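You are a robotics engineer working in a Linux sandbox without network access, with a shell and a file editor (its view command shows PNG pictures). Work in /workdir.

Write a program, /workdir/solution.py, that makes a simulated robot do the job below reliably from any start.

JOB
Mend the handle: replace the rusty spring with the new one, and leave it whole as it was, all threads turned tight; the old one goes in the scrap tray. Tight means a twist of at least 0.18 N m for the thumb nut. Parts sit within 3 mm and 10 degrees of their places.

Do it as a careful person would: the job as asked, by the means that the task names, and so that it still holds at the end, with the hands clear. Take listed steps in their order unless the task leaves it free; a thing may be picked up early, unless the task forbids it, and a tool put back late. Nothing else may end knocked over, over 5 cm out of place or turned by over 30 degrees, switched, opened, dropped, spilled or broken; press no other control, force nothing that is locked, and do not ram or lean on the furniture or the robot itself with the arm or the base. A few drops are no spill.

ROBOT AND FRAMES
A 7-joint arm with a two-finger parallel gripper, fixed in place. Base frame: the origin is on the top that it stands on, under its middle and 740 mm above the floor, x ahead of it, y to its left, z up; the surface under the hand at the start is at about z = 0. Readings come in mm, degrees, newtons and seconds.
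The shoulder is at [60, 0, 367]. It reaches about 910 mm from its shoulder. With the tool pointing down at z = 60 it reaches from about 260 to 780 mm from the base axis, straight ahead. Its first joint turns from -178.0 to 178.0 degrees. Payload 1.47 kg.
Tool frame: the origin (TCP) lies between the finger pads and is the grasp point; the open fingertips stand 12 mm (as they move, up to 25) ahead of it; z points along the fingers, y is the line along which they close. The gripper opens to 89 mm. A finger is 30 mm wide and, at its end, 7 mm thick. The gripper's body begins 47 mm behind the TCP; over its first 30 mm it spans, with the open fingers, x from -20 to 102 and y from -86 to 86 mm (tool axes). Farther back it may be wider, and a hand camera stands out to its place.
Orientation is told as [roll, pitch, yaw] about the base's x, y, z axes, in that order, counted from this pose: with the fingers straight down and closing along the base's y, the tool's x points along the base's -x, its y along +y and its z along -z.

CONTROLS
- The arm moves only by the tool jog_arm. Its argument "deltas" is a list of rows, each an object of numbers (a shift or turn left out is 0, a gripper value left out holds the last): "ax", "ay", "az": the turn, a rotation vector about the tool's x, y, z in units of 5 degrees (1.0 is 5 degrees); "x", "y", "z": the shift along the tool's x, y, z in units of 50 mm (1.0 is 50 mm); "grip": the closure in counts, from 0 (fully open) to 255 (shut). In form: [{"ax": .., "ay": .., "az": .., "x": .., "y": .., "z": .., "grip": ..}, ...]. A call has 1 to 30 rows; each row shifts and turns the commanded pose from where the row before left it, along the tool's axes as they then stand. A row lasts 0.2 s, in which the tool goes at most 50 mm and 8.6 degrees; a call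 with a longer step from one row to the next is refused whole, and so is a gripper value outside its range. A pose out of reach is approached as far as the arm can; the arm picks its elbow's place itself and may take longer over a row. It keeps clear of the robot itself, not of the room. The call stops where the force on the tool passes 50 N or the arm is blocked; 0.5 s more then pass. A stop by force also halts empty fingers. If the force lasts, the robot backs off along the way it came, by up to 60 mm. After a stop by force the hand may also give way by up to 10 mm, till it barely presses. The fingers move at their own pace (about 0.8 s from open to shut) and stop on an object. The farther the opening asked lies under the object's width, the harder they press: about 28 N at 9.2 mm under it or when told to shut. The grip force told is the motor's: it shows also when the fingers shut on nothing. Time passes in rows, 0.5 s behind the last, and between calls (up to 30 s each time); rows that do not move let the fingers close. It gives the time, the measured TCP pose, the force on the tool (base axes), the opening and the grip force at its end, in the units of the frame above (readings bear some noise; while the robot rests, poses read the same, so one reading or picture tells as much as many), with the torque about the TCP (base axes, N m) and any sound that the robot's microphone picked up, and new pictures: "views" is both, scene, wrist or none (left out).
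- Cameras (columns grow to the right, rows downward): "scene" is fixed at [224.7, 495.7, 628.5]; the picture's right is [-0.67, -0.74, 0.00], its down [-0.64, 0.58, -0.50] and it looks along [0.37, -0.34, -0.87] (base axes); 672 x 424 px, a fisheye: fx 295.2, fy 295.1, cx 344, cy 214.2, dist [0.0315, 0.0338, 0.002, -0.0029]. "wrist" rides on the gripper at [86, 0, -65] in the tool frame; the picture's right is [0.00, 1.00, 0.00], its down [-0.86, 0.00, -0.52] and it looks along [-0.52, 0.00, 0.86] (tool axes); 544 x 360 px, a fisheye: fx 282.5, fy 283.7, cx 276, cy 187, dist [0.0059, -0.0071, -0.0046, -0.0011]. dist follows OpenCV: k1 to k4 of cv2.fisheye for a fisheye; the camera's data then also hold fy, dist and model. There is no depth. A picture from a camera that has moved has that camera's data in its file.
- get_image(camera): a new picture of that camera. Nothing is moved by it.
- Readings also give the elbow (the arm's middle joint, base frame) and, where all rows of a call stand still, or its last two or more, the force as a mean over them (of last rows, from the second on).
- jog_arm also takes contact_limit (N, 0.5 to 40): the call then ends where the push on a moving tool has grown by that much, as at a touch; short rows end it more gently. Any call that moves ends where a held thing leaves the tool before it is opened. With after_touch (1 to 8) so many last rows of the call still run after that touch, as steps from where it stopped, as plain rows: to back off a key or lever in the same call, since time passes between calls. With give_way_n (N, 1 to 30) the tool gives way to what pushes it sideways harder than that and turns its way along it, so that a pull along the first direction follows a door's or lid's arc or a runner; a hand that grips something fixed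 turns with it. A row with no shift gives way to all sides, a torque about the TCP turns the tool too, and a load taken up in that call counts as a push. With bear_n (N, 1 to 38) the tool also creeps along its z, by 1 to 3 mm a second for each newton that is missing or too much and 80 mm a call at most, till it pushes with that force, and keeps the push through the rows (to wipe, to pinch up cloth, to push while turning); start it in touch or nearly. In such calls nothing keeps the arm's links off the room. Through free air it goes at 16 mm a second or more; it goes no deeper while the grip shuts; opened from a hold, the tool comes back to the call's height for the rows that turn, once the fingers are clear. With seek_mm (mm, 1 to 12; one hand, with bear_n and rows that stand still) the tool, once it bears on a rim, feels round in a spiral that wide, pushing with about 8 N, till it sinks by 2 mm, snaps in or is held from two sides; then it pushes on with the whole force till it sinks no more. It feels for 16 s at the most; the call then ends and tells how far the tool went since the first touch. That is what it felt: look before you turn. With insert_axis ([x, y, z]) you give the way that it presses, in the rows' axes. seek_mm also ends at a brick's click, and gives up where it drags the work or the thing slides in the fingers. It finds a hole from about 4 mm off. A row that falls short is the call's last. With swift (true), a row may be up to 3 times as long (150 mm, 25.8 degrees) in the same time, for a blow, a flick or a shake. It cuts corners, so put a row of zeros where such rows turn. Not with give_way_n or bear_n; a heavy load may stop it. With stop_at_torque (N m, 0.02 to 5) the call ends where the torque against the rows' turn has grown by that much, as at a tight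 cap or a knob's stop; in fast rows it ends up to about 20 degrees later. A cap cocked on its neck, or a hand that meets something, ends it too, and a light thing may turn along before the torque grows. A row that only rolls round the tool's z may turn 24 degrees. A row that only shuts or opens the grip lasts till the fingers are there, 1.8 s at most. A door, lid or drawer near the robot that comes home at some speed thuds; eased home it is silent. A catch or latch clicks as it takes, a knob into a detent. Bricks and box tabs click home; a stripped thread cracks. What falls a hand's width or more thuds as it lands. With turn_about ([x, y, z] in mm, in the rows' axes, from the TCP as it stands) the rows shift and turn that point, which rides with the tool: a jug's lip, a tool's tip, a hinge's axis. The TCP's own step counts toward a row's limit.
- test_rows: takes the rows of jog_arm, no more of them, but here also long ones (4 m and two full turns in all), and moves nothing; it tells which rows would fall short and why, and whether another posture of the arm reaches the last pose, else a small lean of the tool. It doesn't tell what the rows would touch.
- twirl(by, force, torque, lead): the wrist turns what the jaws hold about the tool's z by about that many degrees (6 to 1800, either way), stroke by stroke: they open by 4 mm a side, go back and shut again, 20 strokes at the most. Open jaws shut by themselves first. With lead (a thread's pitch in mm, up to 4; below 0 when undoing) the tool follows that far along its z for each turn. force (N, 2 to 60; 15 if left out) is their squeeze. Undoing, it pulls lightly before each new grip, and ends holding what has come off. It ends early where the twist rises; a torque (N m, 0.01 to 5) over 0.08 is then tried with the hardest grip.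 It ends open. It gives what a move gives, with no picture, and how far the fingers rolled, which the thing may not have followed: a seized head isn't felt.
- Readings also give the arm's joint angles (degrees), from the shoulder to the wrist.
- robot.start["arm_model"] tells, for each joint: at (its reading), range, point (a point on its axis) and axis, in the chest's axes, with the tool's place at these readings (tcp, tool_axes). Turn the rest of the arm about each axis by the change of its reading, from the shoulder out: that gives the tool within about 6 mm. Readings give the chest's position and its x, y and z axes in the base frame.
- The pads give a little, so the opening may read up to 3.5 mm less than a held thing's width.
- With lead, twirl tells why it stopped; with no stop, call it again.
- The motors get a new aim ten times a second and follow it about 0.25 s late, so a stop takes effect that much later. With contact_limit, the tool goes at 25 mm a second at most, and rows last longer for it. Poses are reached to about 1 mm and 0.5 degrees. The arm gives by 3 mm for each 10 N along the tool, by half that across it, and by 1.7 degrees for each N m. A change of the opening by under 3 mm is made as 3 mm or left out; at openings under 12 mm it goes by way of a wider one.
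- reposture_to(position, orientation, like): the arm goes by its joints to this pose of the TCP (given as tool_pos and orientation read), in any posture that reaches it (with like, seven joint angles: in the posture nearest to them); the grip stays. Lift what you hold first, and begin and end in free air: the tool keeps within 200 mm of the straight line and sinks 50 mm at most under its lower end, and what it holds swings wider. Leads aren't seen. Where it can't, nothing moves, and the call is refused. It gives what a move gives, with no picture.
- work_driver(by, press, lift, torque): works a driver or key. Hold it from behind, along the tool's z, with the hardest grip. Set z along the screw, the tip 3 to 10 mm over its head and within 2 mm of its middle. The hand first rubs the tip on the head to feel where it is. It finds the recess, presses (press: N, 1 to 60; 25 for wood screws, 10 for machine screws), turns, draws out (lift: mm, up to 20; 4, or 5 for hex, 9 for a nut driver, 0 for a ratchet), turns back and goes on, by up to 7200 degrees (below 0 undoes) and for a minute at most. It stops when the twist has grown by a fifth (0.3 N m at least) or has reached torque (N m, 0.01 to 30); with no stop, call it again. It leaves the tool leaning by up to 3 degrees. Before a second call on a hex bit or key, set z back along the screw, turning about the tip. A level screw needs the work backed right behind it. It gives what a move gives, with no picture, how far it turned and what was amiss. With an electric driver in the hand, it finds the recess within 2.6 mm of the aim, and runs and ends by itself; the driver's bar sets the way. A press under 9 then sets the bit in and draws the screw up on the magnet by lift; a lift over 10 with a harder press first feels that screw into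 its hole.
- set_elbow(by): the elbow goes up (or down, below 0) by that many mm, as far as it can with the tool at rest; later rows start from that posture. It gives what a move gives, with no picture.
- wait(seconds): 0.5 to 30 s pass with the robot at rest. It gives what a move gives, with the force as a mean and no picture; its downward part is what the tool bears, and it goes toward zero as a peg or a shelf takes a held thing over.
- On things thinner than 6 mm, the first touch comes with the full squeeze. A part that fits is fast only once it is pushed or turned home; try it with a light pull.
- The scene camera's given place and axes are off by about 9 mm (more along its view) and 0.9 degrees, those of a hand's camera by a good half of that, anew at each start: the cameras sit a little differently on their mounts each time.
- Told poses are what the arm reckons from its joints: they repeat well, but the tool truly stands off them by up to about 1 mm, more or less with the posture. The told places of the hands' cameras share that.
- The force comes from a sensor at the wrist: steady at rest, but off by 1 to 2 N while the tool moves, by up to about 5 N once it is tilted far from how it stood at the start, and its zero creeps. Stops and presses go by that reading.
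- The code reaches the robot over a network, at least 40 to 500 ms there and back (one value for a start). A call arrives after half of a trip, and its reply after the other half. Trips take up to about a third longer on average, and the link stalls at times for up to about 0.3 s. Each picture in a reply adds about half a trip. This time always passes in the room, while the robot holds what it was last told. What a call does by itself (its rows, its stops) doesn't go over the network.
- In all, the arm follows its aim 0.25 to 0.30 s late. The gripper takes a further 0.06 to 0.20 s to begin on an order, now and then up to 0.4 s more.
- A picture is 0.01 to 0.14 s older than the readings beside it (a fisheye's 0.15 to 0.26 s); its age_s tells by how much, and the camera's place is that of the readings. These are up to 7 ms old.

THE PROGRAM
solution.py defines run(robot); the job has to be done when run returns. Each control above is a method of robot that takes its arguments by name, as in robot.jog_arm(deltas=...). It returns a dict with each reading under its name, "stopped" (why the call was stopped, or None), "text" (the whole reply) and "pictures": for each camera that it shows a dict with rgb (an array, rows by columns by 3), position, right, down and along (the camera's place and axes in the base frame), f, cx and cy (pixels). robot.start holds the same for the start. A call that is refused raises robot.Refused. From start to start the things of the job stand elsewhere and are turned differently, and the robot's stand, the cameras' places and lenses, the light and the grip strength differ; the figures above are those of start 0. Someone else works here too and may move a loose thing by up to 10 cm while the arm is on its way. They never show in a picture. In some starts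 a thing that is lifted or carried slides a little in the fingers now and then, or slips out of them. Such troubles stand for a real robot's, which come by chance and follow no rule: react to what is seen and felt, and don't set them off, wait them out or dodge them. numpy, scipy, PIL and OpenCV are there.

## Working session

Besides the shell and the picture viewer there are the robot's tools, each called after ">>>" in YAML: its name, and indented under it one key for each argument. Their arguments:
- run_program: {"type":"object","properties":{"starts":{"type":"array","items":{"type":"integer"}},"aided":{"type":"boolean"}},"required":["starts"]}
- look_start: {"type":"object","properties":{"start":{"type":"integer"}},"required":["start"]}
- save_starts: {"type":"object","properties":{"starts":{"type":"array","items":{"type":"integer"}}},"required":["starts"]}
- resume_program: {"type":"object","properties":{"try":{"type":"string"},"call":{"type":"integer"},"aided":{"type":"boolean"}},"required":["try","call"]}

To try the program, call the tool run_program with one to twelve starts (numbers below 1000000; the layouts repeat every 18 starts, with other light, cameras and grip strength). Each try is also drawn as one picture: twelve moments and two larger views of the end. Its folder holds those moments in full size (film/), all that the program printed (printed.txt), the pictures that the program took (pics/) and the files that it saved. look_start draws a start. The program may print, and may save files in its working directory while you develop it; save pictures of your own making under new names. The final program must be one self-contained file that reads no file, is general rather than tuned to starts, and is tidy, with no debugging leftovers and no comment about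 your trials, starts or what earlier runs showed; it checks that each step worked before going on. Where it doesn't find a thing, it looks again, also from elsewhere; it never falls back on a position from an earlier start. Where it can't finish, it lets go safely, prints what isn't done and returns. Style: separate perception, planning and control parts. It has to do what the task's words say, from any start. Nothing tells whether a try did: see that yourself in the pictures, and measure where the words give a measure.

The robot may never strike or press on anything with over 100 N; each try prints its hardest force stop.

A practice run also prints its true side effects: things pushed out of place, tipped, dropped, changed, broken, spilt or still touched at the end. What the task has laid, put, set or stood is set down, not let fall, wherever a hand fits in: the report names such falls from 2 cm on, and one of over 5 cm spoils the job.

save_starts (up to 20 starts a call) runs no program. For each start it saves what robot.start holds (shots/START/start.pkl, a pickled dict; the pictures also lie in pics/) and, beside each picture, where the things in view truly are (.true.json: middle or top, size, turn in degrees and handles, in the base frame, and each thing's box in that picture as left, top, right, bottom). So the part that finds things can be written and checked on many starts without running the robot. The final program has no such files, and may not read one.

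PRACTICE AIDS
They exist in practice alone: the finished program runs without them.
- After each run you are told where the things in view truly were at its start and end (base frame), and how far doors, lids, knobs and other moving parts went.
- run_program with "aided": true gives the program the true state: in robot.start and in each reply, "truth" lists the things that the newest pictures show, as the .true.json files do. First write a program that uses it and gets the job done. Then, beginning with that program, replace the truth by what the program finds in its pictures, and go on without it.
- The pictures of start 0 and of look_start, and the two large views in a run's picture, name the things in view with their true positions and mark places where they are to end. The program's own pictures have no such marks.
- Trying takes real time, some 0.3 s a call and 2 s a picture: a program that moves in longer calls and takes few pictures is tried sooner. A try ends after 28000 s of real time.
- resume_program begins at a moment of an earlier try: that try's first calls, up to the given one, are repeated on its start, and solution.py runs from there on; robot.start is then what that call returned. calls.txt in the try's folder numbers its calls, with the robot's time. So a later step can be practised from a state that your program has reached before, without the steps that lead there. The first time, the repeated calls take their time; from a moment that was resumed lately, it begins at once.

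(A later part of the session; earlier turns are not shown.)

```bash
cd /workdir && cat src/c_planning.py
```

```text
# ======================================================================================== planning

TRAVEL_HEIGHTS = (150, 190, 240, 320)
HOVER = 45.0
LEAN_RANGE = (-28.0, 58.0)
LEAFLET_SLOPE, LEAFLET_HEIGHT = 1.9, 270.0
ROBOT_COLUMN = box(Frame(), -40, 160, -100, 100, 0, 450)
ROBOT_PLINTH = box(Frame(), -180, 180, -175, 175, 0, 55)


class Item:
    """One loose thing: its part, its seat if it has one, and its pose (None while it is lost or held)."""

    def __init__(self, part, seat=None, pose=None):
        self.part, self.seat, self.pose, self.last_pose = part, seat, pose, pose

    def lose(self, last_pose=None):
        self.pose, self.last_pose = None, last_pose or self.pose or self.last_pose

    def at(self, place, distance=4.0):
        return self.pose is not None and np.linalg.norm(self.pose.pos - place.pos) < distance and self.pose.tilt < 12

    def stands_on_table(self):
        return self.pose is not None and self.pose.tilt < 1 and abs(self.pose.pos[2] - self.part.stand) < 1


class Site:
    """What is known to stand on the table, and which hand poses have turned out badly.

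    In `failed_grasps` the fingers met something unseen or missed; the arm can't get to those `out_of_reach`.
    """

    def __init__(self, handle, table):
        self.handle, self.table = handle, table
        self.fixture = fixture_boxes(handle)
        beside_robot = [(x, y, 0) for x in range(-120, 151, 30) for y in (-150, 150)]
        self.robot = [ROBOT_COLUMN] + [ROBOT_PLINTH] * bool(np.mean(self.room(beside_robot) > 20) < 0.15)
        self.nuts = [Item(NUT, handle @ seat, handle @ seat) for seat in NUT_SEATS]
        self.bridge = Item(BRIDGE, handle @ BRIDGE_SEAT, handle @ BRIDGE_SEAT)
        self.tongue = Item(TONGUE, handle @ TONGUE_SEAT, handle @ TONGUE_SEAT)
        self.old_spring = Item(OLD_SPRING, handle @ SPRING_SEAT, handle @ SPRING_SEAT)
        self.new_spring = Item(NEW_SPRING, handle @ SPRING_SEAT)
        self.tray = Item(TRAY)
        self.failed_grasps, self.out_of_reach = [], []
        self.items = [*self.nuts, self.bridge, self.tongue, self.old_spring, self.new_spring, self.tray]

    def others(self, *without):
        return [item for item in self.items if item.pose is not None and item not in without]

    def boxes(self, *without):
        boxes = [*self.fixture, *self.robot]
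        for item in self.others(*without):
            if item is self.tray:
                base, (x, y) = item.pose.at_height(0), TRAY.rim.max(0)[:2]
                boxes += [box(base, -x, x, -y, y, 0, TRAY_FLOOR)]
                boxes += [box(base, -x, x, at - 2, at + 2, 0, TRAY.height) for at in (2 - y, y - 2)]
                boxes += [box(base, at - 2, at + 2, -y, y, 0, TRAY.height) for at in (2 - x, x - 2)]
            else:
                boxes.append(part_box(item.part, item.pose))
        return boxes

    def blockers(self):
        """The bulky boxes that can hide something."""
        return [b for b in self.fixture if b.frame.pos[2] > 20 and b.half.max() > 15]

    def supports(self):
        """The level faces on which a loose part can lie."""
        return [box(self.handle, -330, 330, -330, 230, -1, 0), box(self.handle, -104, 104, -41, 41, 0, 8),
                box(self.handle, -88, 88, -22, 22, 55, 61), box(self.handle, -51, 51, -18, 38, 85, 94)]

    def room(self, points):
        """Distance to the nearest spot that the survey did not show as bare table."""
        cells = np.searchsorted(self.table.axis[:-1], self.handle.local(points)[..., :2])
        return self.table.room[cells[..., 1], cells[..., 0]]

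    def before_leaflet(self, points):
        p = self.handle.local(points)
        face = np.interp(p[..., 0], self.table.axis, self.table.leaflet_foot) + p[..., 2] / LEAFLET_SLOPE
        return np.maximum(0.88 * (face - p[..., 1]), p[..., 2] - LEAFLET_HEIGHT)

    def clearance(self, hands, shape, *without):
        """Least distance from the hand to anything else, for each of several hand poses.

        Heights are known better than places, so a gap above something counts four times.
        """
        points = np.array([hand(shape[:, :3]) for hand in hands])
        radii, middle = shape[:, 3], points.mean((0, 1))
        least = np.minimum(4 * (points[..., 2] - radii), self.before_leaflet(points) - radii)
        extent = apart(points, middle).max() + radii.max() + 30
        for b in self.boxes(*without):
            if apart(b.frame.pos, middle) < extent + np.hypot(*b.half[:2]):
                p = b.frame.local(points)
                beside = np.linalg.norm(np.maximum(np.abs(p[..., :2]) - b.half[:2], 0), axis=-1)
                least = np.minimum(least, np.maximum(beside - radii, 4 * (p[..., 2] - b.half[2] - radii)))
        return least.min(1)

    def fits(self, part, pose):
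        """Whether a part could lie like this without cutting into the jig."""
        rim = pose(part.rim[part.outer])
        inside = np.any([(np.abs(b.frame.local(rim)) < b.half - [2, 2, 0]).all(1) for b in self.fixture], 0)
        return inside.mean() < 0.12

    def strain(self, hand):
        """The strain of a pose, infinite if the wrist would be much as in one that is out of reach."""
        barred = any(np.linalg.norm(hand(FLANGE) - other(FLANGE)) < 25 for other in self.out_of_reach)
        return np.inf if barred else strain(hand)

    def in_tray(self, pose):
        return self.tray.pose is not None and TRAY.hull(self.tray.pose.local(pose.pos)) < -5 and pose.pos[2] < 22

    def work_yaw(self):
        """Of the two headings along the handle, the one that keeps the camera away from the robot."""
        return min((self.handle.yaw, self.handle.yaw + 180), key=lambda yaw: abs(wrap(yaw - easy_yaw(self.handle.pos))))


def hand_shape(gap, closed=None):
    """Spheres (x, y, z, radius) in the hand frame that cover the hand while it shuts from gap to closed."""
    spheres = []
    for opening, side, x in itertools.product({gap, closed or gap}, (-1, 1), (-15, -5, 5, 15)):
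        tip = -finger_length(opening)
        section = ((0, tip), (7, tip), (12, tip + 5), (15, tip + 20), (0, 0), (28, 12), (38, 30), (42, 47), (0, 47))
        spheres += [(x, side * (opening / 2 + y), z, 0) for y, z in section]
    spheres += [(0, y, 68, 21) for y in (-50, -25, 0, 25, 50)] + [(x, 0, 68, 20) for x in (-30, -58, -86)]
    spheres += [(0, y, z, 42) for y in (-26, 26) for z in (115, 165)] + [(35, 0, 132, 34)]
    spheres += [(0, 0, z, 62) for z in (215, 275)]
    return np.array(spheres, float)


def easy_yaw(pos):
    """The heading at which the last joint is in the middle of its range: the camera points outward."""
    return float(bearing(pos - SHOULDER)) + 180


def strain(hand):
    """Near 0 for an easy arm posture, over 2 for an awkward one, infinite for one to keep out of."""
    upper_arm, forearm, forearm_offset = 297.7, 351.2, 12.8
    flange, down = hand(FLANGE) - SHOULDER, -hand.rot[:, 2]
    outward = compass(bearing(flange))
    wrist = flange - 76 * unit(outward - down * (outward @ down))
    span, twist = np.linalg.norm(wrist), abs(wrap(hand.yaw - easy_yaw(hand.pos)))
    if twist > 160 or not 140 < span < 635:
        return np.inf
    corner = np.arccos((forearm ** 2 + span ** 2 - upper_arm ** 2) / (2 * forearm * span))
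    bend = np.degrees(np.arcsin(wrist[2] / span) - corner - np.arctan2(down[2], down @ outward)) - forearm_offset
    sideways = abs(np.cross(outward, down)[2])
    return (twist / 130) ** 4 + max(0, 230 - span) / 40 + max(0, span - 560) / 30 + max(0, 15 - bend) / 15 + sideways


def backed_off(hand, distance=HOVER):
    return hand @ Frame(distance * UP)


def within_reach(pos, nearest):
    """The same point, moved toward or away from the robot until the hand can stand over it with ease."""
    radius = apart(pos, SHOULDER)
    return pos + compass(bearing(pos - SHOULDER)) * (np.clip(radius, nearest, 660) - radius)


def search_poses(start):
    """High poses, fanning out from where the arm stands, that between them show all the table in reach."""
    for turn in (0, 35, -35, 70, -70, 105, -105, 140, -140):
        azimuth = bearing(start.pos - SHOULDER) + turn
        if abs(azimuth) < 125:
            for pitch in (24, 4):
                yield Frame(SHOULDER + 340 * compass(azimuth), turned(azimuth + 180, pitch)).at_height(420)


def survey_poses(handle):
    """Looks at the handle and the table around it from all sides."""
    for turn, shift, height in ((0, 0, 260), (-70, 0, 205), (-135, 0, 205), (-35, 110, 225),
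                                (35, -110, 225), (70, 0, 205), (135, 0, 205)):
        pos = within_reach(handle([shift, 0, height]), 300)
        yield Frame(pos, turned(easy_yaw(pos) + turn))


def handle_poses(handle, yaw, turns, height):
    return [Frame(handle.pos, turned(yaw + turn)).at_height(height) for turn in turns]


def close_poses(site, pos):
    """Three looks down at a spot, from the side on which the jig hides least of it."""
    local = site.handle.local(pos)
    toward_jig = site.handle([np.clip(local[0], -75, 75), 0, 0]) - pos
    above = within_reach(np.array([pos[0], pos[1], TRAVEL_HEIGHTS[0]]), 250)
    middle = np.clip(wrap(bearing(toward_jig) - easy_yaw(above)), -95, 95) if 8 < np.hypot(*toward_jig[:2]) < 80 else 0
    for turn in (-55, 0, 55):
        hands = [Frame(above, turned(easy_yaw(above) + middle + turn)).at_height(z) for z in TRAVEL_HEIGHTS]
        yield next((h for h, gap in zip(hands, site.clearance(hands, hand_shape(89))) if gap > 15), hands[-1])


def route(site, start, goal, shape):
    """Waypoints from start to goal: straight if that is clear, else up, across and down."""
    def clear(a, b):
        first, last = a.angles, b.angles
        for hand, angles in ((a, first), (b, last)):
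            angles[0] = easy_yaw(hand.pos) + wrap(angles[0] - easy_yaw(hand.pos))
        hands = [Frame(pos, turned(*angles))
                 for pos, angles in zip(np.linspace(a.pos, b.pos, 14), np.linspace(first, last, 14))]
        return site.clearance(hands, shape).min() > 12

    if clear(start, goal):
        return [goal]
    for height in TRAVEL_HEIGHTS:
        up, over = (hand.at_height(max(height, hand.pos[2])) for hand in (start, goal))
        if clear(up, over):
            break
    return [hand for hand, end in ((up, start), (over, goal)) if hand.pos[2] > end.pos[2] + 2] + [goal]


Grasp = namedtuple('Grasp', 'hand width gap')
Drag = namedtuple('Drag', 'hand shift')
SetDown = namedtuple('SetDown', 'hand')


def grip_frame(part, grip):
    """The hand in the part's frame."""
    return Frame([grip.x, grip.y, finger_length(grip.width) - part.depth], turned(grip.turn))


def usual_grip(part):
    return grip_frame(part, part.grips[0])


def held_squarely(part, held):
    """Whether a part lies in the hand much as in the usual grip."""
    off = held.pos - usual_grip(part).inverse().pos
    askew = 0 if part.round else abs(wrap(2 * held.yaw)) / 2
    return held.tilt < (6 if part.round else 2) and askew < 10 and abs(off[0]) < 3 and abs(off[2]) < 3


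def seated_hand(site, part, seat, held):
    """The hand pose that has a part, held at `held` in the hand frame, lie in its seat."""
    if part.round:
        rot = turned(site.work_yaw())
        return Frame(seat.pos - rot @ held.pos, rot)
    return seat @ held.inverse()


def hand_for_seat(site, item):
    """The easiest hand pose that grips an item in its seat."""
    holds = [(usual_grip(item.part) @ Frame(rot=turned(turn))).inverse() for turn in (0, 180)]
    return min((seated_hand(site, item.part, item.seat, held) for held in holds), key=strain)


def pitch_in_hand(held):
    """How far a held part is tipped about the line along which the fingers close."""
    return float(np.degrees(np.arctan2(held.rot[0, 2], held.rot[2, 2])))


def best_rest(part, held):
    """The hand's lean that sets a held round part down as near to upright as it can, and how it then lies.

    A quarter turn is all that the hand can give at a time, and the fingertips have to stay above
    the table, so the part may come to lie on its side (90 or -90) or upside down (180).
    """
    tips = np.array([[x, 0, -finger_length(part.width)] for x in (-15, 15)]) - held.pos
    uprights, tips_at = ((0,), 12) if part.hub else ((0, 180), 22)
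    for lie in (*uprights, 90, -90, 180):
        needed = wrap(lie - pitch_in_hand(held))
        lean = float(np.clip(needed, *LEAN_RANGE))
        rot = turned(0, lean)
        if abs(needed - lean) < tips_at and (tips @ rot[2]).min() + part.rest(rot @ held.rot) > -2:
            return lean, 0 if lie in uprights else lie
    return 0.0, 180


def deep_holds(part, square, width):
    """(cost, hand pose) for variants of the grip that is square to a leaning plate.

    There is room below such a plate, so the fingers go deeper, and they may stand plumb or lean.
    """
    length, up = finger_length(width), UP @ square.rot
    middle = square((part.depth - length) * UP)
    plumb = np.degrees([np.arctan2(up[0], up[2]), -np.arcsin(up[1])])
    leans = [plumb] * bool(np.abs(plumb).max() < 30) + list(itertools.product((0, -25, 25), (0, -14, 14, -28, 28)))
    for (pitch, roll), deeper in itertools.product(leans, (6, 2)):
        depth = part.depth + width / 2 * abs(np.sin(np.radians(roll))) + deeper
        hand = backed_off(Frame(middle, square.rot @ turned(0, pitch, roll)), length - depth)
        if hand.tilt < 1:
            hand = hand.at_height(max(hand.pos[2], length))
        yield abs(pitch) / 50 + abs(roll) / 14 + hand.tilt / 15 + (6 - deeper) / 2, hand


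def flat_grasps(site, item):
    """(cost, hand pose, width) for each way to grip a plate; it costs to stray from the usual grip."""
    for (rank, grip), turn in itertools.product(enumerate(item.part.grips), (0, 180)):
        hand = grip_frame(item.part, grip) @ Frame(rot=turned(turn))
        if item.pose.tilt < 1:
            at_seat = strain(seated_hand(site, item.part, item.seat, hand.inverse()))
            yield (5 + rank / 4 if rank else min(at_seat, 5)), item.pose @ hand, grip.width
        else:
            for cost, variant in deep_holds(item.part, item.pose @ hand, grip.width):
                yield cost + rank / 4, variant, grip.width


def round_grasps(item):
    """The same for a round part. It costs most to take it so that it can't be set down upright."""
    part, pose, length = item.part, item.pose, finger_length(item.part.width)
    for spin in range(0, 360, 15):
        across = pose.rot @ compass(spin)
        if abs(across[2]) > 0.5:
            continue
        up = unit(UP - across * across[2])
        upright = np.column_stack([np.cross(across, up), across, up])
        along_axis = np.degrees(np.arctan2(*(pose.rot[:, 2] @ upright)[::2]))
        for lean in {0, -12, 12, -25, 25, LEAN_RANGE[1], round(along_axis) * (abs(along_axis) < 28)}:
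            rot = upright @ turned(0, lean)
            askew = np.degrees(np.arccos(min(1, abs(rot[:, 2] @ pose.rot[:, 2]))))
            steep = lean == LEAN_RANGE[1]
            for x, higher in [(-12, part.depth - 2.5)] if steep else itertools.product((0, -9, 9), (0, 2.5, 6)):
                hand = Frame(pose.pos + rot @ [x, 0, length - part.depth + higher], rot)
                odd = askew > 5 or x or higher > 4
                cost = 3 * bool(odd) + (2 if steep else abs(lean) / 25 + abs(x) / 20 + higher / 6)
                yield cost + abs(best_rest(part, hand.inverse() @ pose)[1]) / 15, hand, part.width


def much_alike(hand, other):
    """Whether two hand poses have the fingertips in nearly the same places."""
    tips = np.array([[0, -20, -24], [0, 20, -24]])
    return min(apart(hand(tips), other(tips[::order])).max() for order in (1, -1)) < 12


def plan_grasp(site, item, *without):
    """The easiest grasp that keeps clear of everything else, or None."""
    part, best, least = item.part, None, np.inf
    options = [(cost, site.strain(hand), hand, width) for cost, hand, width in
               (round_grasps(item) if part.round else flat_grasps(site, item))]
    options = sorted(((cost + awkward, hand, width) for cost, awkward, hand, width in options if awkward < 7),
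                     key=lambda option: option[0])
    size, lowest_sweep = (60, 0) if part.round else (1, 3.5 if item.pose.tilt < 1 else 1)
    for spare, first in itertools.product((16, 9), range(0, len(options), size)):
        batch = options[first:first + size]
        cheapest, _, width = batch[0]
        if cheapest > least:
            continue
        sweeps = [backed_off(hand, d) for _, hand, _ in batch for d in (lowest_sweep, 20, HOVER)]
        gaps = site.clearance(sweeps, hand_shape(width + spare, width), item, *without).reshape(-1, 3).min(1)
        for (cost, hand, _), gap in zip(batch, gaps):
            failures = sum(much_alike(hand, other) for other in site.failed_grasps)
            cost += (spare < 16) + max(0, 9 - gap) / 3 + 4 * failures
            if gap > 2 and failures < 2 and cost < least:
                best, least = Grasp(hand, width, width + spare), cost
    return best


def shifts_into_open(site, item):
    """Level shifts along which an item can slide, or a plate on its edge topple; the roomiest first."""
    body = item.pose(np.vstack([item.part.corners, item.part.rim]))
    boxes = [b for b in site.boxes(item) if b.frame.pos[2] + b.half[2] > body[:, 2].min() + 3]
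    rated = []
    distances = (25,) if site.in_tray(item.pose) else (25, 60)
    for distance, angle in itertools.product(distances, range(0, 360, 30)):
        shift = distance * compass(site.handle.yaw + angle)
        if not item.part.round and item.pose.tilt > 70 and abs(unit(shift) @ item.pose.rot[:, 2]) < 0.6:
            continue
        path = body + np.linspace(0, 1, 6)[:, None, None] * shift
        beyond = np.array([np.abs(b.frame.local(path)) - b.half for b in boxes])
        gaps, leaflet = beyond.max(-1).min(-1), site.before_leaflet(path[-1]).min()
        if (gaps > np.minimum(gaps[:, :1], 0) - 2).all() and leaflet > 0:
            spare = min(beyond[:, -1, :, :2].max(-1).min(), leaflet / 2, 45)
            rated.append((spare + min(site.room(item.pose.pos + shift), 40) / 5, shift))
    return [shift for _, shift in sorted(rated, key=lambda r: -r[0])]


def drag_holds(site, item):
    """(cost, spot, hand pose) for each way to set a corner of the shut fingers on top of an item."""
    part, pose = item.part, item.pose
    corners = pose(part.corners)
    if part.round or pose.tilt > 35:
        top, normal = corners[corners[:, 2] > corners[:, 2].max() - 1.5], UP
    else:
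        top, normal = corners[part.corners[:, 2] > 0], pose.rot[:, 2]
    middle, edge = top.mean(0), top[::-(-len(top) // 8)]
    spots = [middle, *(edge + 5 * unit(middle - edge))]
    tips = np.array([[x, y, -finger_length(0)] for x in (-15, 15) for y in (-7, 7)])
    leans = [(6, 0), (22, 0), (40, 0), (6, 18), (6, -18), (6, 35), (6, -35)]
    for spot, yaw, (pitch, roll), side in itertools.product(spots, range(0, 360, 30), leans, (1, -1)):
        rot = turned(yaw, side * pitch, roll)
        hand = Frame(spot - rot @ [15 * side, -7 * np.sign(roll), -finger_length(0)], rot)
        if ((hand(tips) - spot) @ normal).min() > -1.5:
            yield site.strain(hand) + hand.tilt / 40 + 2 * apart(spot, middle) / part.radius, spot, hand


def plan_drag(site, item):
    """A hand pose that bears on an item and the shift that draws it into the open, or None."""
    def gaps(holds, shifts):
        sweeps = [backed_off(hand, d).shifted(s) for _, _, hand in holds for s in shifts for d in (0, 20, HOVER)]
        return site.clearance(sweeps, hand_shape(0), item).reshape(len(holds), -1).min(1) if holds else []

    holds = sorted((hold for hold in drag_holds(site, item) if hold[0] < 8), key=lambda hold: hold[0])
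    holds = [hold for hold, gap in zip(holds, gaps(holds, [np.zeros(3)])) if gap > 2][:80]
    for shift in shifts_into_open(site, item)[:10]:
        options = [(cost + max(0, 9 - gap) / 2 + unit(shift) @ (spot - item.pose.pos) / item.part.radius, hand)
                   for (cost, spot, hand), gap in zip(holds, gaps(holds, [0 * shift, shift / 2, shift])) if gap > 2]
        if options:
            return Drag(min(options, key=lambda option: option[0])[1], shift)
    return None


def way_out(site, item):
    """The least level shift that takes a part out from under anything that overhangs it."""
    part, pos = item.part, item.pose.pos
    over = [b for b in site.boxes(item) if b.frame.pos[2] - b.half[2] > pos[2] + part.height / 2]
    for distance, angle in itertools.product(range(0, 30, 3), range(0, 360, 45)):
        shift = distance * compass(site.handle.yaw + angle)
        rim = item.pose(part.rim[part.outer]) + shift
        if all((np.abs(b.frame.local(rim))[:, :2] - b.half[:2]).max(1).min() > 4 for b in over):
            return shift
    return np.zeros(3)


def set_down_options(site, part, held, spots, height, lean, lie):
    """(cost, hand poses) for each spot and heading: the pose that lets go, then perhaps that of the next grip."""
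    yaw = site.work_yaw() if part.round else seated_hand(site, part, site.handle, held).yaw
    for (spot, cost), turn in itertools.product(spots, (0, 45, -45, 90, -90, 135, -135, 180)):
        stretch = np.interp(apart(spot, SHOULDER), [670, 720], [0, 9]) * part.round
        outward = bearing(spot - SHOULDER)
        rot = turned(outward, -stretch) @ turned(yaw + turn - outward, lean)
        middle = np.array([spot[0], spot[1], height + part.rest(rot @ held.rot)])
        hands = [Frame(middle - rot @ held.pos, rot)]
        if lie and not height:
            hands.append(backed_off(Frame(middle + 14 * UP, turned(yaw + turn + 180 * (lie < 0), LEAN_RANGE[1])), 15))
        elif abs(lean) > 5 and part.round and not height:
            hands.append(Frame(middle, turned(yaw + turn)) @ usual_grip(part))
        yield cost + sum(map(site.strain, hands)) + abs(turn) / 90, hands


def plan_set_down(site, part, held, gap, spots, height, *without):
    """How to set a held part down at the best of several (spot, cost) pairs, or None.

    On the table, it is turned as far toward upright as there is room for.
    """
    as_held, shape = (0.0, 0), hand_shape(gap + 20)
    best = best_rest(part, held) if part.round else (-pitch_in_hand(held), 0)
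    if height and abs(best[0]) > 30:
        best = as_held
    for lean, lie in dict.fromkeys([best, as_held]):
        options = set_down_options(site, part, held, spots, height, lean, lie)
        for cost, hands in sorted(options, key=lambda option: option[0]):
            sweeps = [backed_off(hand, d).shifted(8 * UP) for hand in hands for d in (4, 20, HOVER)]
            if cost < np.inf and site.clearance(sweeps, shape, *without).min() > 12:
                return SetDown(hands[0])
    return None


def probing_offsets(step):
    """Level offsets on a six-sided net, from the middle outward."""
    rings = ((1, range(0, 360, 60)), (1.73, range(30, 360, 60)), (2, range(0, 360, 60)))
    return [np.zeros(3)] * 2 + [step * radius * compass(angle) for radius, angles in rings for angle in angles]


def free_spots(site, part, avoid):
    """(spot, cost) for spots of bare table with room for the part and the fingers; near and roomy is cheap."""
    axis = np.arange(-300, 301, 20.0)
    spots = level_grid(site.handle, axis, axis, 0).reshape(-1, 3)
    spare = np.min([site.room(spots)] + [item.part.hull(item.pose.levelled().local(spots))
                                         for item in site.others()], 0) - part.radius
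    free = spare > 30
    for b in [*site.fixture, *site.robot]:
        free &= (np.abs(b.frame.local(spots))[:, :2] - b.half[:2]).max(1) > part.radius + 35
    for spot in avoid:
        free &= apart(spots, spot) > 80
    costs = apart(spots, site.handle.pos) / 100 + (site.handle.local(spots)[:, 1] > 0) + np.maximum(55 - spare, 0) / 40
    return list(zip(spots[free], costs[free]))
```

```bash
cd /workdir && cat src/d_control.py
```

```text
# ========================================================================================= control

LOWEST_ELBOW = 400.0


class Trouble(Exception):
    """A step went wrong in a way that another try may mend."""


class Dropped(Trouble):
    """The held part has left the fingers."""


class NotFound(Trouble):
    """A search has shown no sign of a thing."""


class NoRoom(Trouble):
    """A part lies where the fingers can't get round it."""


class Cramped(Trouble):
    """The arm's posture kept it from reaching a pose."""


def unwound(goal, angles_now):
    """The goal's yaw, pitch and roll, with the yaw counted so that the last joint stays within its range."""
    angles = goal.angles
    about = angles_now[0] if abs(wrap(angles[0] - angles_now[0])) < 6 else easy_yaw(goal.pos)
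    angles[0] = about + wrap(angles[0] - about)
    return angles


def rows_between(pos, angles, goal_pos, goal_angles, step, turn):
    """The robot's relative rows for a straight move, each of `step` mm and `turn` degrees at the most."""
    count = int(np.ceil(max(1, np.linalg.norm(goal_pos - pos) / step, np.abs(goal_angles - angles).sum() / turn)))
    tools = [turned(*a) @ TOOL_FROM_HAND for a in np.linspace(angles, goal_angles, count + 1)]
    rows = []
    for before, after in zip(tools, tools[1:]):
        shift = (goal_pos - pos) @ before / count / 50
        rotation = np.degrees(Rotation.from_matrix(before.T @ after).as_rotvec()) / 5
        rows.append(dict(zip(('x', 'y', 'z', 'ax', 'ay', 'az'), map(float, (*shift, *rotation)))))
    return rows


class Arm:
    """Moves the hand to poses in the base frame by way of the robot's relative rows."""

    def __init__(self, robot):
        self.robot = robot
        self._adopt(robot.start)

    @property
    def hand(self):
        return hand_frame(self.reply)

    @property
    def aim(self):
        return Frame(self.aim_pos, turned(*self.aim_angles))

    @property
    def gap(self):
        return self.reply['finger_gap']

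    @property
    def wrist_flipped(self):
        """With the wrist bent over backward, the joints soon come to their ends."""
        return self.reply['joint angles'][5] < -35

    def _adopt(self, reply):
        """After the robot has moved by itself, go on from the pose that it reports."""
        self.reply = reply
        self.aim_pos, self.aim_angles = self.hand.pos, self.hand.angles
        about = easy_yaw(self.aim_pos) - reply['joint angles'][6]
        self.aim_angles[0] = about + wrap(self.aim_angles[0] - about)

    def _call(self, control, **arguments):
        try:
            self.reply = control(**arguments)
        except self.robot.Refused as refusal:
            self._adopt(self.reply)
            raise Trouble(f'a call was refused: {refusal}') from refusal
        if self.reply['stopped']:
            self._adopt(self.reply)
            if 'left the tool' in self.reply['stopped']:
                raise Dropped('the part slipped out of the fingers')
        return self.reply['stopped']

    def reaches(self, waypoints):
        """Whether the arm could go through these poses from where it stands. Nothing moves."""
        rows, pos, angles = [], self.aim_pos, self.aim_angles
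        for goal in waypoints:
            rows += rows_between(pos, angles, goal.pos, unwound(goal, angles), step=300, turn=30)
            pos, angles = goal.pos, unwound(goal, angles)
        try:
            return not self.robot.test_rows(deltas=rows).get('would fall short')
        except self.robot.Refused:
            return False

    def move(self, goal, step=35.0, touch=None):
        """Go straight to goal, `step` mm a row. With touch (N), stop at a contact and return True."""
        angles, guard = unwound(goal, self.aim_angles), dict(contact_limit=touch) if touch else {}
        rows = rows_between(self.aim_pos, self.aim_angles, goal.pos, angles, step, turn=8)
        for first in range(0, len(rows), 30):
            stopped = self._call(self.robot.jog_arm, deltas=rows[first:first + 30], **guard)
            if stopped and touch:
                return True
            if stopped:
                raise Trouble(f'the arm was stopped: {stopped}')
        off, askew = self.hand.pos - goal.pos, wrap(self.hand.angles - angles)
        if np.linalg.norm(off) > 6 or np.abs(askew).max() > 4:
            self._adopt(self.reply)
            raise Cramped('the arm did not reach its pose')
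        self.aim_pos, self.aim_angles = goal.pos + 0.6 * off, angles + 0.6 * askew
        if not touch and self.reply['elbow'][2] < LOWEST_ELBOW:
            self._call(self.robot.set_elbow, by=150)
        return False

    def settle(self, goal):
        """Go to goal and work off what the joints leave of the way."""
        for _ in range(3):
            self.move(goal)
            if apart(self.hand.pos, goal.pos) < 0.45 and np.abs(wrap(self.hand.angles - goal.angles)).max() < 0.4:
                break

    def feel_down(self, goal, early=0.0):
        """Go gently to goal, expecting a touch no more than `early` mm before it. Returns how far short it ended."""
        def short():
            return float((self.hand.pos - goal.pos) @ goal.rot[:, 2])

        if short() > early + 8:
            self.move(backed_off(goal, early + 6), step=5, touch=6)
        for limit in (3, 5):
            if not self.move(goal, step=2, touch=limit) or short() < early + 1:
                break
        return short()

    def rise(self, distance, step=8.0):
        self.move(backed_off(self.aim, distance), step)

    def relax(self):
        """Get high above the table, by whichever way is open, and into an easy posture."""
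        azimuth = float(bearing(self.hand.pos - SHOULDER))
        free = Frame(SHOULDER + 400 * compass(azimuth), turned(azimuth + 180)).at_height(380)
        for high_enough in (330, 330, 195):
            for waypoint in (self.aim.at_height(free.pos[2]), Frame(free.pos, self.aim.rot)):
                with contextlib.suppress(Cramped):
                    self.move(waypoint, 25, touch=20)
            if self.hand.pos[2] > high_enough:
                self._call(self.robot.reposture_to, position=free.pos.tolist(), orientation=[0, 0, float(free.yaw)],
                           like=[azimuth, 0, 0, 110, 0, 70, 0])
                self._adopt(self.reply)
                return

    def grip(self, gap):
        counts = int(np.clip(round((88.9 - gap) / 0.349), 0, 255))
        self._call(self.robot.jog_arm, deltas=[dict(grip=counts), {}, {}])

    def seek(self, width):
        """Bear down and feel round for the hole."""
        self._call(self.robot.jog_arm, deltas=[{}] * 10, bear_n=6, seek_mm=width)
        self._adopt(self.reply)

    def twirl(self, **arguments):
        """Returns how far the fingers rolled and why they stopped."""
        stopped = self._call(self.robot.twirl, **arguments)
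        self._adopt(self.reply)
        return abs(self.reply.get('fingers rolled') or 0.0), stopped or ''

    def picture(self):
        self._call(self.robot.jog_arm, deltas=[{}], views='wrist')
        return self.reply
```

```bash
cd /workdir && sed -n 1,330p src/e_job.py
```

```text
# ============================================================================================= job

TIGHT = 0.3


class Mender:
    """Takes the handle apart, swaps the springs and builds it up again."""

    def __init__(self, robot):
        self.arm = Arm(robot)
        self.mount = np.zeros(6)
        self.site, self.surveyed = None, []
        self.item, self.held, self.width = None, None, 0.0
        self.bad_spots = []

    # ------------------------------------------------------------------ looking and getting about

    def look(self):
        return View(self.arm.picture(), self.mount)

    def way_to(self, goal):
        shape = hand_shape(self.arm.gap)
        if self.item:
            load = self.held(self.item.part.corners)
            shape = np.vstack([shape, np.c_[load, np.zeros(len(load))]])
        return route(self.site, self.arm.aim, goal, shape) if self.site else [goal]

    def travel(self, goal):
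        if self.arm.wrist_flipped and not self.item:
            self.arm.relax()
        for waypoint in self.way_to(goal):
            self.arm.move(waypoint, 25 if self.item else 35)

    def vetted(self, planner, *arguments):
        """The planner's best plan whose hand pose the arm can get to, or None."""
        for _ in range(12):
            plan = planner(self.site, *arguments)
            if plan is None or self.arm.reaches([*self.way_to(backed_off(plan.hand)), backed_off(plan.hand, -2)]):
                return plan
            self.site.out_of_reach.append(plan.hand)
        return None

    def looks_from(self, poses):
        """A picture from each pose, or from as near to it as the arm gets."""
        views = []
        for pose in poses:
            try:
                self.travel(pose)
                views.append(self.look())
            except Cramped:
                views.append(self.look())
                self.arm.relax()
        return views

    def sightings_of_handle(self):
        if self.arm.reply.get('pictures'):
            yield spot_handle(View(self.arm.reply, self.mount))
        for pose in search_poses(self.arm.hand):
            self.arm.move(self.arm.aim.at_height(max(340, self.arm.aim.pos[2])))
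            yield spot_handle(self.looks_from([pose])[0])

    def survey(self):
        """Find the handle, calibrate the camera on it and the table around it, and map that table."""
        for rough in filter(None, self.sightings_of_handle()):
            self.arm.move(self.arm.aim.at_height(max(330, self.arm.aim.pos[2])))
            poses = list(survey_poses(rough))
            self.arm.move(poses[0].at_height(330))
            views = self.looks_from(poses)
            self.mount, grain = calibrate_mount(views, rough.pos)
            handle = measure_handle(views, next(filter(None, map(spot_handle, views)), rough))
            if handle is None or len(grain) < 60:
                continue
            close = self.looks_from(handle_poses(handle, easy_yaw(handle.pos), (120, 0, -120), 140))
            nuts = match_nuts(views + close, handle)
            self.mount, _ = adjust_mount(views + close, np.vstack([grain, nuts, nuts]), self.mount, 0.7)
            handle = measure_handle(close, handle) or handle
            self.site = Site(handle, map_table(views, handle))
            for item in (self.site.tray, self.site.new_spring):
                item.pose = next((fit.pose for fit in self.candidates(item, views)), None)
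            self.surveyed = views
            return
        raise Trouble('the handle was not found')

    def candidates(self, item, views):
        """Where the views may show an item, by its colour or as news since the survey; the likeliest first."""
        site, part, blockers = self.site, item.part, self.site.blockers()
        supports = site.supports()[:1 if item is site.tray else None]
        others = [other for other in site.others(item) if other is not site.tray]

        def allowed(points):
            free = site.before_leaflet(points) > 0
            for other in others:
                if other.part.colour == part.colour:
                    free &= np.linalg.norm(points - other.pose.pos, axis=-1) > 20
            return free

        def coloured(grid):
            return colour_map(part, views, grid, blockers)

        def changed(grid):
            change, seen = change_map(views, self.surveyed, grid, blockers)
            for other in others:
                if abs(other.pose.pos[2] - grid[0, 0, 2]) < 20:
                    seen = seen * (other.part.hull(other.pose.levelled().local(grid)) > 4)
            return change, seen

        fits = [fit_lying(part, views, guess.pose, blockers)
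                for guess in part_guesses(part, supports, coloured, allowed, 0.08 if part is NEW_SPRING else 0.25)]
        likely = [fit for fit in fits if fit.score > 0.3 and site.fits(part, fit.pose)]
        if self.surveyed and item is not site.tray:
            for guess in part_guesses(part, supports, changed, allowed, 0.15):
                fit = fit_lying(part, views, guess.pose, blockers)
                likely.append(Sighting(fit.pose if fit.score > 0.3 else guess.pose, fit.score + guess.score))
        return best_first(likely, 15)

    def inspect(self, item, guess):
        """Look at a spot from three sides, and note the item's pose if it is there."""
        views = self.looks_from(close_poses(self.site, guess.pos))
        fit = fit_any_pose(item.part, views, guess, self.site.blockers())
        found = convincing(item.part, fit) and (fit.score > 0.75 or self.site.fits(item.part, fit.pose))
        if found:
            item.pose = resting_pose(item.part, fit.pose, item.pose or item.last_pose or guess)
        return found

    def search(self, item):
        """Look for an item whose place isn't known: in its seat, then all round the handle."""
        site = self.site
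        item.lose()
        self.arm.grip(89)
        if item.seat and self.inspect(item, item.seat):
            return
        for shift in (0, -170, 170):
            views = self.looks_from(survey_poses(site.handle @ Frame([shift, -abs(shift) / 3, 0])))
            site.tray.pose = next((fit.pose for fit in self.candidates(site.tray, views)), site.tray.pose)
            if item is site.tray and item.pose is not None:
                return
            for candidate in self.candidates(item, views)[:4]:
                if self.inspect(item, candidate.pose):
                    return
        raise NotFound(f'the {item.part.name} was not found')

    def locate(self, item):
        """Make sure of an item's pose: look where it was last, then everywhere."""
        if item.pose is None or not self.inspect(item, item.pose):
            self.search(item)

    def fit_in_seat(self, item, doubt):
        """Look at the handle from three sides, and fit the item near its seat."""
        self.arm.grip(70)
        views = self.looks_from(handle_poses(self.site.handle, self.site.work_yaw(), (-45, 45, 0), TRAVEL_HEIGHTS[0]))
        blockers = self.site.fixture if item.part is NEW_SPRING else ()
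        return fit_pose(item.part, views, item.seat, (doubt, doubt, 1.5, 0, 0, 0 if item.part.round else 3), blockers)

    def confirm_seated(self, item):
        fit = self.fit_in_seat(item, 1.5)
        item.pose = fit.pose
        seated = fit.score > 0.35 and item.at(item.seat, 3) and abs(wrap(fit.pose.yaw - item.seat.yaw)) < 9
        item.pose = item.seat
        if not seated:
            item.lose()
            raise Trouble(f'the {item.part.name} is not seen in its place')

    # ------------------------------------------------------------------------- taking and putting

    def clasp(self, item, width):
        """Shut the fingers on an item and note how it lies in them."""
        self.arm.grip(width - 12)
        if not -5 < self.arm.gap - width < 3:
            item.lose()
            raise Trouble(f'the fingers missed the {item.part.name}')
        self.hold(item, width)

    def hold(self, item, width):
        self.item, self.held, self.width = item, self.arm.hand.inverse() @ item.pose, width
        item.lose()

    def release(self, spare=12):
        item, self.item = self.item, None
        item.pose = self.arm.hand @ self.held
        self.arm.grip(self.width + spare)
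        self.arm.rise(HOVER)

    def fingers_empty(self):
        return self.arm.gap < self.width - 7

    def check_grip(self):
        if self.fingers_empty():
            raise Dropped(f'the {self.item.part.name} is no longer in the fingers')

    def check_hold(self):
        """See that the part still lies in the fingers as it was taken, and measure just how."""
        part, view = self.item.part, self.look()
        self.check_grip()
        expected = view.hand @ self.held
        fit = fit_pose(part, [view], expected, (2.5, 2.5, 0, 0, 0, 0 if part.round else 3))
        slid = abs(view.hand.local(fit.pose.pos)[0] - self.held.pos[0])
        if fit.score < 0.4 or slid > (1.8 if part is NUT else 3):
            raise Trouble(f'the {part.name} has slid in the fingers')
        self.held = view.hand.inverse() @ fit.pose

    def drag(self, item, hand, shift):
        """Draw an item along under the shut fingertips."""
        arm = self.arm
        arm.grip(0)
        self.travel(backed_off(hand))
        if not arm.move(hand.shifted(5 * UP), step=5, touch=6) and arm.move(hand.shifted(-5 * UP), step=2, touch=3):
            arm.move(arm.aim.shifted(-1.5 * UP), step=2)
            arm.move(arm.aim.shifted(shift), step=4, touch=15)
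            item.pose = item.pose.shifted(shift)
        arm.move(backed_off(arm.aim.shifted(3 * UP)), step=8)
        arm.move(arm.aim.at_height(max(TRAVEL_HEIGHTS[0], arm.aim.pos[2])))
        arm.grip(70)

    def find_grasp(self, item):
        """Plan a grasp, first drawing the item into the open if there is no room for one."""
        for _ in range(4):
            grasp = self.vetted(plan_grasp, item)
            if grasp:
                return grasp
            drag = self.vetted(plan_drag, item)
            if drag is None:
                break
            self.drag(item, *drag)
            self.locate(item)
        item.lose()
        raise NoRoom(f'there is no room to grip the {item.part.name}')

    def hover_over(self, item):
        """Bring the open hand over a loose item. Returns the grasp, corrected by a close look."""
        part = item.part
        for _ in range(4):
            if item.pose is None:
                self.search(item)
            grasp = self.find_grasp(item)
            self.arm.grip(grasp.gap)
            self.travel(backed_off(grasp.hand))
            spread = (2.5, 2.5, 0, 0, 0, 0 if part.round else 4)
            fit = fit_pose(part, [self.look()], item.pose, spread, self.site.blockers())
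            if fit.score > (0.45 if item.pose.tilt < 45 else 0.3):
                hand, item.pose = fit.pose @ item.pose.inverse() @ grasp.hand, fit.pose
                return grasp._replace(hand=hand)
            item.lose()
        raise Trouble(f'the {part.name} was not seen from close by')

    def pinch_height(self, hand, width, margin=-0.4):
        """Feel for what a thin plate lies on, and stand so that the shut fingertips are `margin` above it.

        Returns how far above its expected height that support was met.
        """
        def lengthening():
            return finger_length(width) - finger_length(self.arm.gap)

        short = self.arm.feel_down(backed_off(hand, -lengthening() - 3), early=5)
        above = float((self.arm.hand.pos - hand.pos) @ hand.rot[:, 2]) + lengthening()
        self.arm.move(backed_off(hand, above + margin if short > 0.7 else -1), step=2)
        return above

    def pick_up(self, item):
        """Take a loose item from wherever it lies."""
        arm, part = self.arm, item.part
        hand, width, _ = self.hover_over(item)
        arm.settle(backed_off(hand, HOVER - 10))
        short = arm.feel_down(hand) if part.round else self.pinch_height(hand, width)
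        self.site.failed_grasps.append(hand)
        if short > 3:
            item.lose()
            raise Trouble(f'the fingers met something beside the {part.name}')
        shift, on_handle = way_out(self.site, item), item.pose.pos[2] > 60
        self.clasp(item, width)
        self.site.failed_grasps.clear()
        if shift.any():
            arm.move(arm.aim.shifted(shift + 3 * UP), step=4, touch=8)
        if on_handle:
            self.lift_off()
        else:
            arm.rise(HOVER)

    def lift_off(self):
        """Draw the held part straight up, clear of the spindle and the studs."""
        item, aim = self.item, self.arm.aim
        if self.arm.move(aim.at_height(max(TRAVEL_HEIGHTS[0], aim.pos[2] + 15)), step=5, touch=15):
            self.release()
            item.lose()
            raise Trouble(f'the {item.part.name} stuck on its way up')

    def take_from_seat(self, item):
        """Lift the bridge plate, the tongue or a spring off the handle."""
        arm, part, hand = self.arm, item.part, hand_for_seat(self.site, item)
        arm.grip(part.width + 10)
        self.travel(hand.at_height(TRAVEL_HEIGHTS[0]))
        arm.settle(hand.at_height(TRAVEL_HEIGHTS[0] - 8))
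        if part is BRIDGE:
            short = self.pinch_height(hand, part.width, margin=1.3)
        else:
            short = arm.feel_down(backed_off(hand, -1 if part is TONGUE else 0))
        if short > 3:
            item.lose()
            raise Trouble(f'the fingers met something above the {part.name}')
        self.clasp(item, part.width)
        self.lift_off()

    def set_down(self, hand):
        """Lower the held part until it stands, and let go. False if something is in the way."""
        self.travel(backed_off(hand))
        if self.arm.feel_down(backed_off(hand, -7), early=11) > (16 if hand.tilt < 5 else 22):
            self.arm.rise(HOVER)
            return False
        self.check_grip()
        self.release()
        return True

    def park(self):
        """Set the held part down on a free spot of the table."""
        item, part = self.item, self.item.part
        for _ in range(4):
            spots = free_spots(self.site, part, self.bad_spots)
            plan = self.vetted(plan_set_down, part, self.held, self.width, spots, 0)
            if plan is None:
                break
            if self.set_down(plan.hand):
                item.pose = item.pose.at_height(part.rest(item.pose.rot))
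                return
            self.bad_spots.append(plan.hand.pos)
        raise Trouble(f'no free spot was found for the {part.name}')

    def fetch(self, item):
        """Take a located item in the usual grip, by way of free spots if it lies badly for that."""
        for _ in range(6):
            spot, standing = item.pose.pos, item.stands_on_table()
            self.pick_up(item)
```

```bash
cd /workdir && sed -n 331,600p src/e_job.py
```

```text
            hand = seated_hand(self.site, item.part, item.seat, self.held)
            if (standing or not item.part.hub) and held_squarely(item.part, self.held) and strain(hand) < 5:
                return
            if standing:
                self.bad_spots.append(spot)
            self.park()
            self.locate(item)
        raise Trouble(f'the {item.part.name} could not be taken squarely')

    def lower_into(self, seat):
        """Thread the held part over the spindle or the studs until it lies at seat.

        A round part is touched down spot by spot, as a steady push would shove it up in the
        fingers; a plate is borne down and moved round till it sinks.
        """
        arm, part = self.arm, self.item.part
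        pin_top = max(b.frame.pos[2] + b.half[2] for b in self.site.fixture if part.hull(seat.local(b.frame.pos)) < 0)
        stroke = pin_top - (seat.pos[2] - part.stand)
        self.travel(seated_hand(self.site, part, seat, self.held).at_height(TRAVEL_HEIGHTS[0]))
        self.check_hold()
        if part.round:
            tries = [(Frame(offset), None) for offset in probing_offsets(1.0 if part is NUT else 2.0)]
        else:
            tries = [(Frame(rot=turned(twist)), width) for twist, width in ((0, 4), (1, 6), (-1, 6), (0, 9))]
        for change, width in tries:
            hand = seated_hand(self.site, part, seat, self.held) @ change
            arm.settle(backed_off(hand, stroke + 5))
            short = arm.feel_down(backed_off(hand, -3), early=5) - 3
            for _ in range(2):
                if width and short > 2.5:
                    arm.seek(width)
                    short = arm.feel_down(arm.hand.at_height(hand.pos[2] - 3), early=stroke + 4) - 3
            self.check_grip()
            if -2.5 < short <= 2.5:
                return
            arm.move(arm.aim.at_height(hand.pos[2] + stroke + 5), step=5, touch=15)
            if short < 0:
                break
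        raise Trouble(f'the {part.name} did not go into its place')

    # ------------------------------------------------------------------------------------ threads

    def turn_nut(self, **arguments):
        """One call of twirl. Returns how far the fingers rolled and why they stopped."""
        rolled, stopped = self.arm.twirl(**arguments)
        if self.arm.gap < NUT.width - 7:
            raise Trouble('the thumb nut is not on its stud')
        self.arm.move(self.arm.hand.levelled())
        return rolled, stopped

    def unscrew(self, nut):
        arm = self.arm
        hand = seated_hand(self.site, NUT, nut.pose, usual_grip(NUT).inverse())
        nut.lose()
        arm.grip(NUT.width + 16)
        self.travel(hand.at_height(TRAVEL_HEIGHTS[0]))
        arm.settle(hand.at_height(TRAVEL_HEIGHTS[0] - 4))
        if arm.feel_down(hand) > 3:
            raise Trouble('the fingers met something beside the thumb nut')
        for _ in range(6):
            if 'come off' in self.turn_nut(by=-1800, lead=-THREAD_PITCH, force=25)[1]:
                nut.pose = arm.hand @ usual_grip(NUT).inverse()
                self.clasp(nut, NUT.width)
                self.lift_off()
                return
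        raise Trouble('the thumb nut did not come off')

    def screw_down(self, nut):
        """Turn the nut that the hand has just set on its stud until it is tight."""
        self.item, total = None, 0.0
        for _ in range(6):
            rolled, stopped = self.turn_nut(by=1800, lead=THREAD_PITCH, force=15, torque=TIGHT)
            total += rolled
            if 'torque asked' in stopped:
                break
        self.arm.move(self.arm.aim.at_height(TRAVEL_HEIGHTS[0]), step=8)
        if 'torque asked' not in stopped or total < 0.7 * 360 * THREAD_LENGTH / THREAD_PITCH:
            raise Trouble('the thumb nut did not run down its thread')
        self.confirm_seated(nut)

    # -------------------------------------------------------------------------------------- steps

    def on_stud(self, nut):
        lift = nut.pose.pos[2] - nut.seat.pos[2]
        return apart(nut.pose.pos, nut.seat.pos) < 3 and -3 < lift < THREAD_LENGTH + 3 and nut.pose.tilt < 12

    def take(self, item):
        """Get an item into the hand from the handle, or from wherever it has fallen."""
        if item.part is NUT and self.on_stud(item):
            self.unscrew(item)
        elif item.at(item.seat):
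            self.take_from_seat(item)
        else:
            self.pick_up(item)

    def take_off(self, item):
        if not item.stands_on_table():
            self.take(item)
            self.park()

    def scrap(self, item):
        """Set the rusty spring down in the tray; if it has fallen in, too, as long as the fingers get at it."""
        site = self.site
        try:
            self.take(item)
        except NoRoom:
            if not site.in_tray(item.last_pose):
                raise
            item.pose = item.last_pose
            return
        for _ in range(3):
            spots = [(site.tray.pose.pos, 0)]
            plan = self.vetted(plan_set_down, item.part, self.held, self.width, spots, TRAY_FLOOR, site.tray)
            if plan is None:
                break
            self.travel(plan.hand.at_height(TRAVEL_HEIGHTS[0]))
            seen = next((fit.pose for fit in self.candidates(site.tray, [self.look()])), None)
            if seen is None:
                break
            moved, site.tray.pose = apart(seen.pos, site.tray.pose.pos), seen
            if moved < 8 and self.set_down(plan.hand):
                self.locate(item)
                if site.in_tray(item.pose):
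                    return
                break
        site.tray.lose()
        raise Trouble('the rusty spring did not get into the scrap tray')

    def centre_spring(self, spring):
        """Push the seated spring to the middle by two grips across each other, between the studs."""
        arm, width = self.arm, spring.part.width
        for turn in (45, -45):
            hand = hand_for_seat(self.site, spring) @ Frame(UP, turned(turn))
            arm.grip(width + 12)
            self.travel(hand.at_height(TRAVEL_HEIGHTS[0]))
            arm.settle(hand.at_height(TRAVEL_HEIGHTS[0] - 20))
            if arm.feel_down(hand) < 3:
                arm.settle(hand)
                self.clasp(spring, width)
                self.release()
            arm.move(arm.aim.at_height(TRAVEL_HEIGHTS[0]), step=8)

    def fit_spring(self, spring):
        self.locate(spring)
        if not spring.at(spring.seat, 8):
            self.fetch(spring)
            self.lower_into(spring.seat)
            self.release()
        for allowed in (1.5, 2.3, 2.3):
            fit = self.fit_in_seat(spring, 2.5)
            spring.pose = fit.pose
            if fit.score < 0.35 or not spring.at(spring.seat, 8):
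                break
            if apart(spring.pose.pos, spring.seat.pos) < allowed:
                return
            self.centre_spring(spring)
        spring.lose()
        raise Trouble('the new spring does not stand in the middle of its seat')

    def fit_plate(self, item):
        self.locate(item)
        if not item.at(item.seat):
            self.fetch(item)
            self.lower_into(item.seat)
            self.release(10)
        self.confirm_seated(item)

    def fit_nut(self, nut):
        self.locate(nut)
        if self.on_stud(nut):
            self.unscrew(nut)
            self.park()
            self.locate(nut)
        self.fetch(nut)
        self.lower_into(nut.seat.shifted(THREAD_LENGTH * UP))
        self.screw_down(nut)

    def recover(self, trouble):
        """After a failed step: have the hand empty and above the work."""
        arm = self.arm
        if self.item and (isinstance(trouble, Dropped) or self.fingers_empty()):
            self.item.lose(arm.hand @ self.held)
            self.item = None
        if not self.item and (arm.reply['grasp_force'] > 1 or arm.gap < 30):
            arm.grip(max(arm.gap + 8, 34))
        if arm.hand.pos[2] < TRAVEL_HEIGHTS[0] - 2:
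            with contextlib.suppress(Cramped):
                arm.move(backed_off(arm.aim, min(HOVER, TRAVEL_HEIGHTS[0] - arm.hand.pos[2])), step=5, touch=20)
                arm.move(arm.aim.at_height(TRAVEL_HEIGHTS[0]), step=5, touch=20)
        if isinstance(trouble, Cramped) or self.site and self.site.out_of_reach:
            arm.relax()
        if self.site:
            self.site.out_of_reach.clear()
        if self.item:
            self.park()

    def find_lost(self, needed):
        """Search for whatever is lost; only the loss of the needed items holds up the work."""
        for item in self.site.items:
            if item.pose is None:
                with contextlib.nullcontext() if item in needed else contextlib.suppress(NotFound):
                    self.search(item)

    def attempt(self, step, item, tries=8):
        trouble = None
        for _ in range(tries):
            try:
                if trouble:
                    self.recover(trouble)
                self.find_lost(needed=(item, self.site.tray) if step == self.scrap else (item,))
                step(item)
                return
            except Trouble as new:
                print(f'{item.part.name}: {new}')
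                trouble = new
        raise trouble

    def steps(self):
        site = self.site
        stack = (*site.nuts, site.bridge, site.tongue)
        return ([(f'take off the {item.part.name}', self.take_off, item) for item in stack]
                + [('put the rusty spring in the scrap tray', self.scrap, site.old_spring),
                   ('fit the new spring', self.fit_spring, site.new_spring)]
                + [(f'refit the {item.part.name}', self.fit_plate, item) for item in (site.tongue, site.bridge)]
                + [('screw the thumb nut tight', self.fit_nut, nut) for nut in site.nuts])

    def withdraw(self):
        self.arm.move(self.arm.aim.at_height(max(TRAVEL_HEIGHTS[2], self.arm.aim.pos[2])))

    def give_up(self, trouble):
        """Put down whatever is held, on a free spot or else right below the hand, and get clear."""
        with contextlib.suppress(Trouble):
            self.recover(trouble)
        if self.item:
            self.arm.move(self.arm.aim.at_height(10), step=5, touch=4)
            self.release()
        self.withdraw()


def run(robot):
    mender, left = Mender(robot), ['find the handle', 'mend it']
    try:
        mender.survey()
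        steps = mender.steps()
        left = [name for name, _, _ in steps]
        for name, step, item in steps:
            mender.attempt(step, item)
            left.remove(name)
        mender.withdraw()
        print('The handle is mended.')
    except Exception as trouble:
        print(f'Stopped because {trouble}. Not done: {"; ".join(left) or "getting the hand clear"}.')
        with contextlib.suppress(Trouble):
            mender.give_up(trouble)
```

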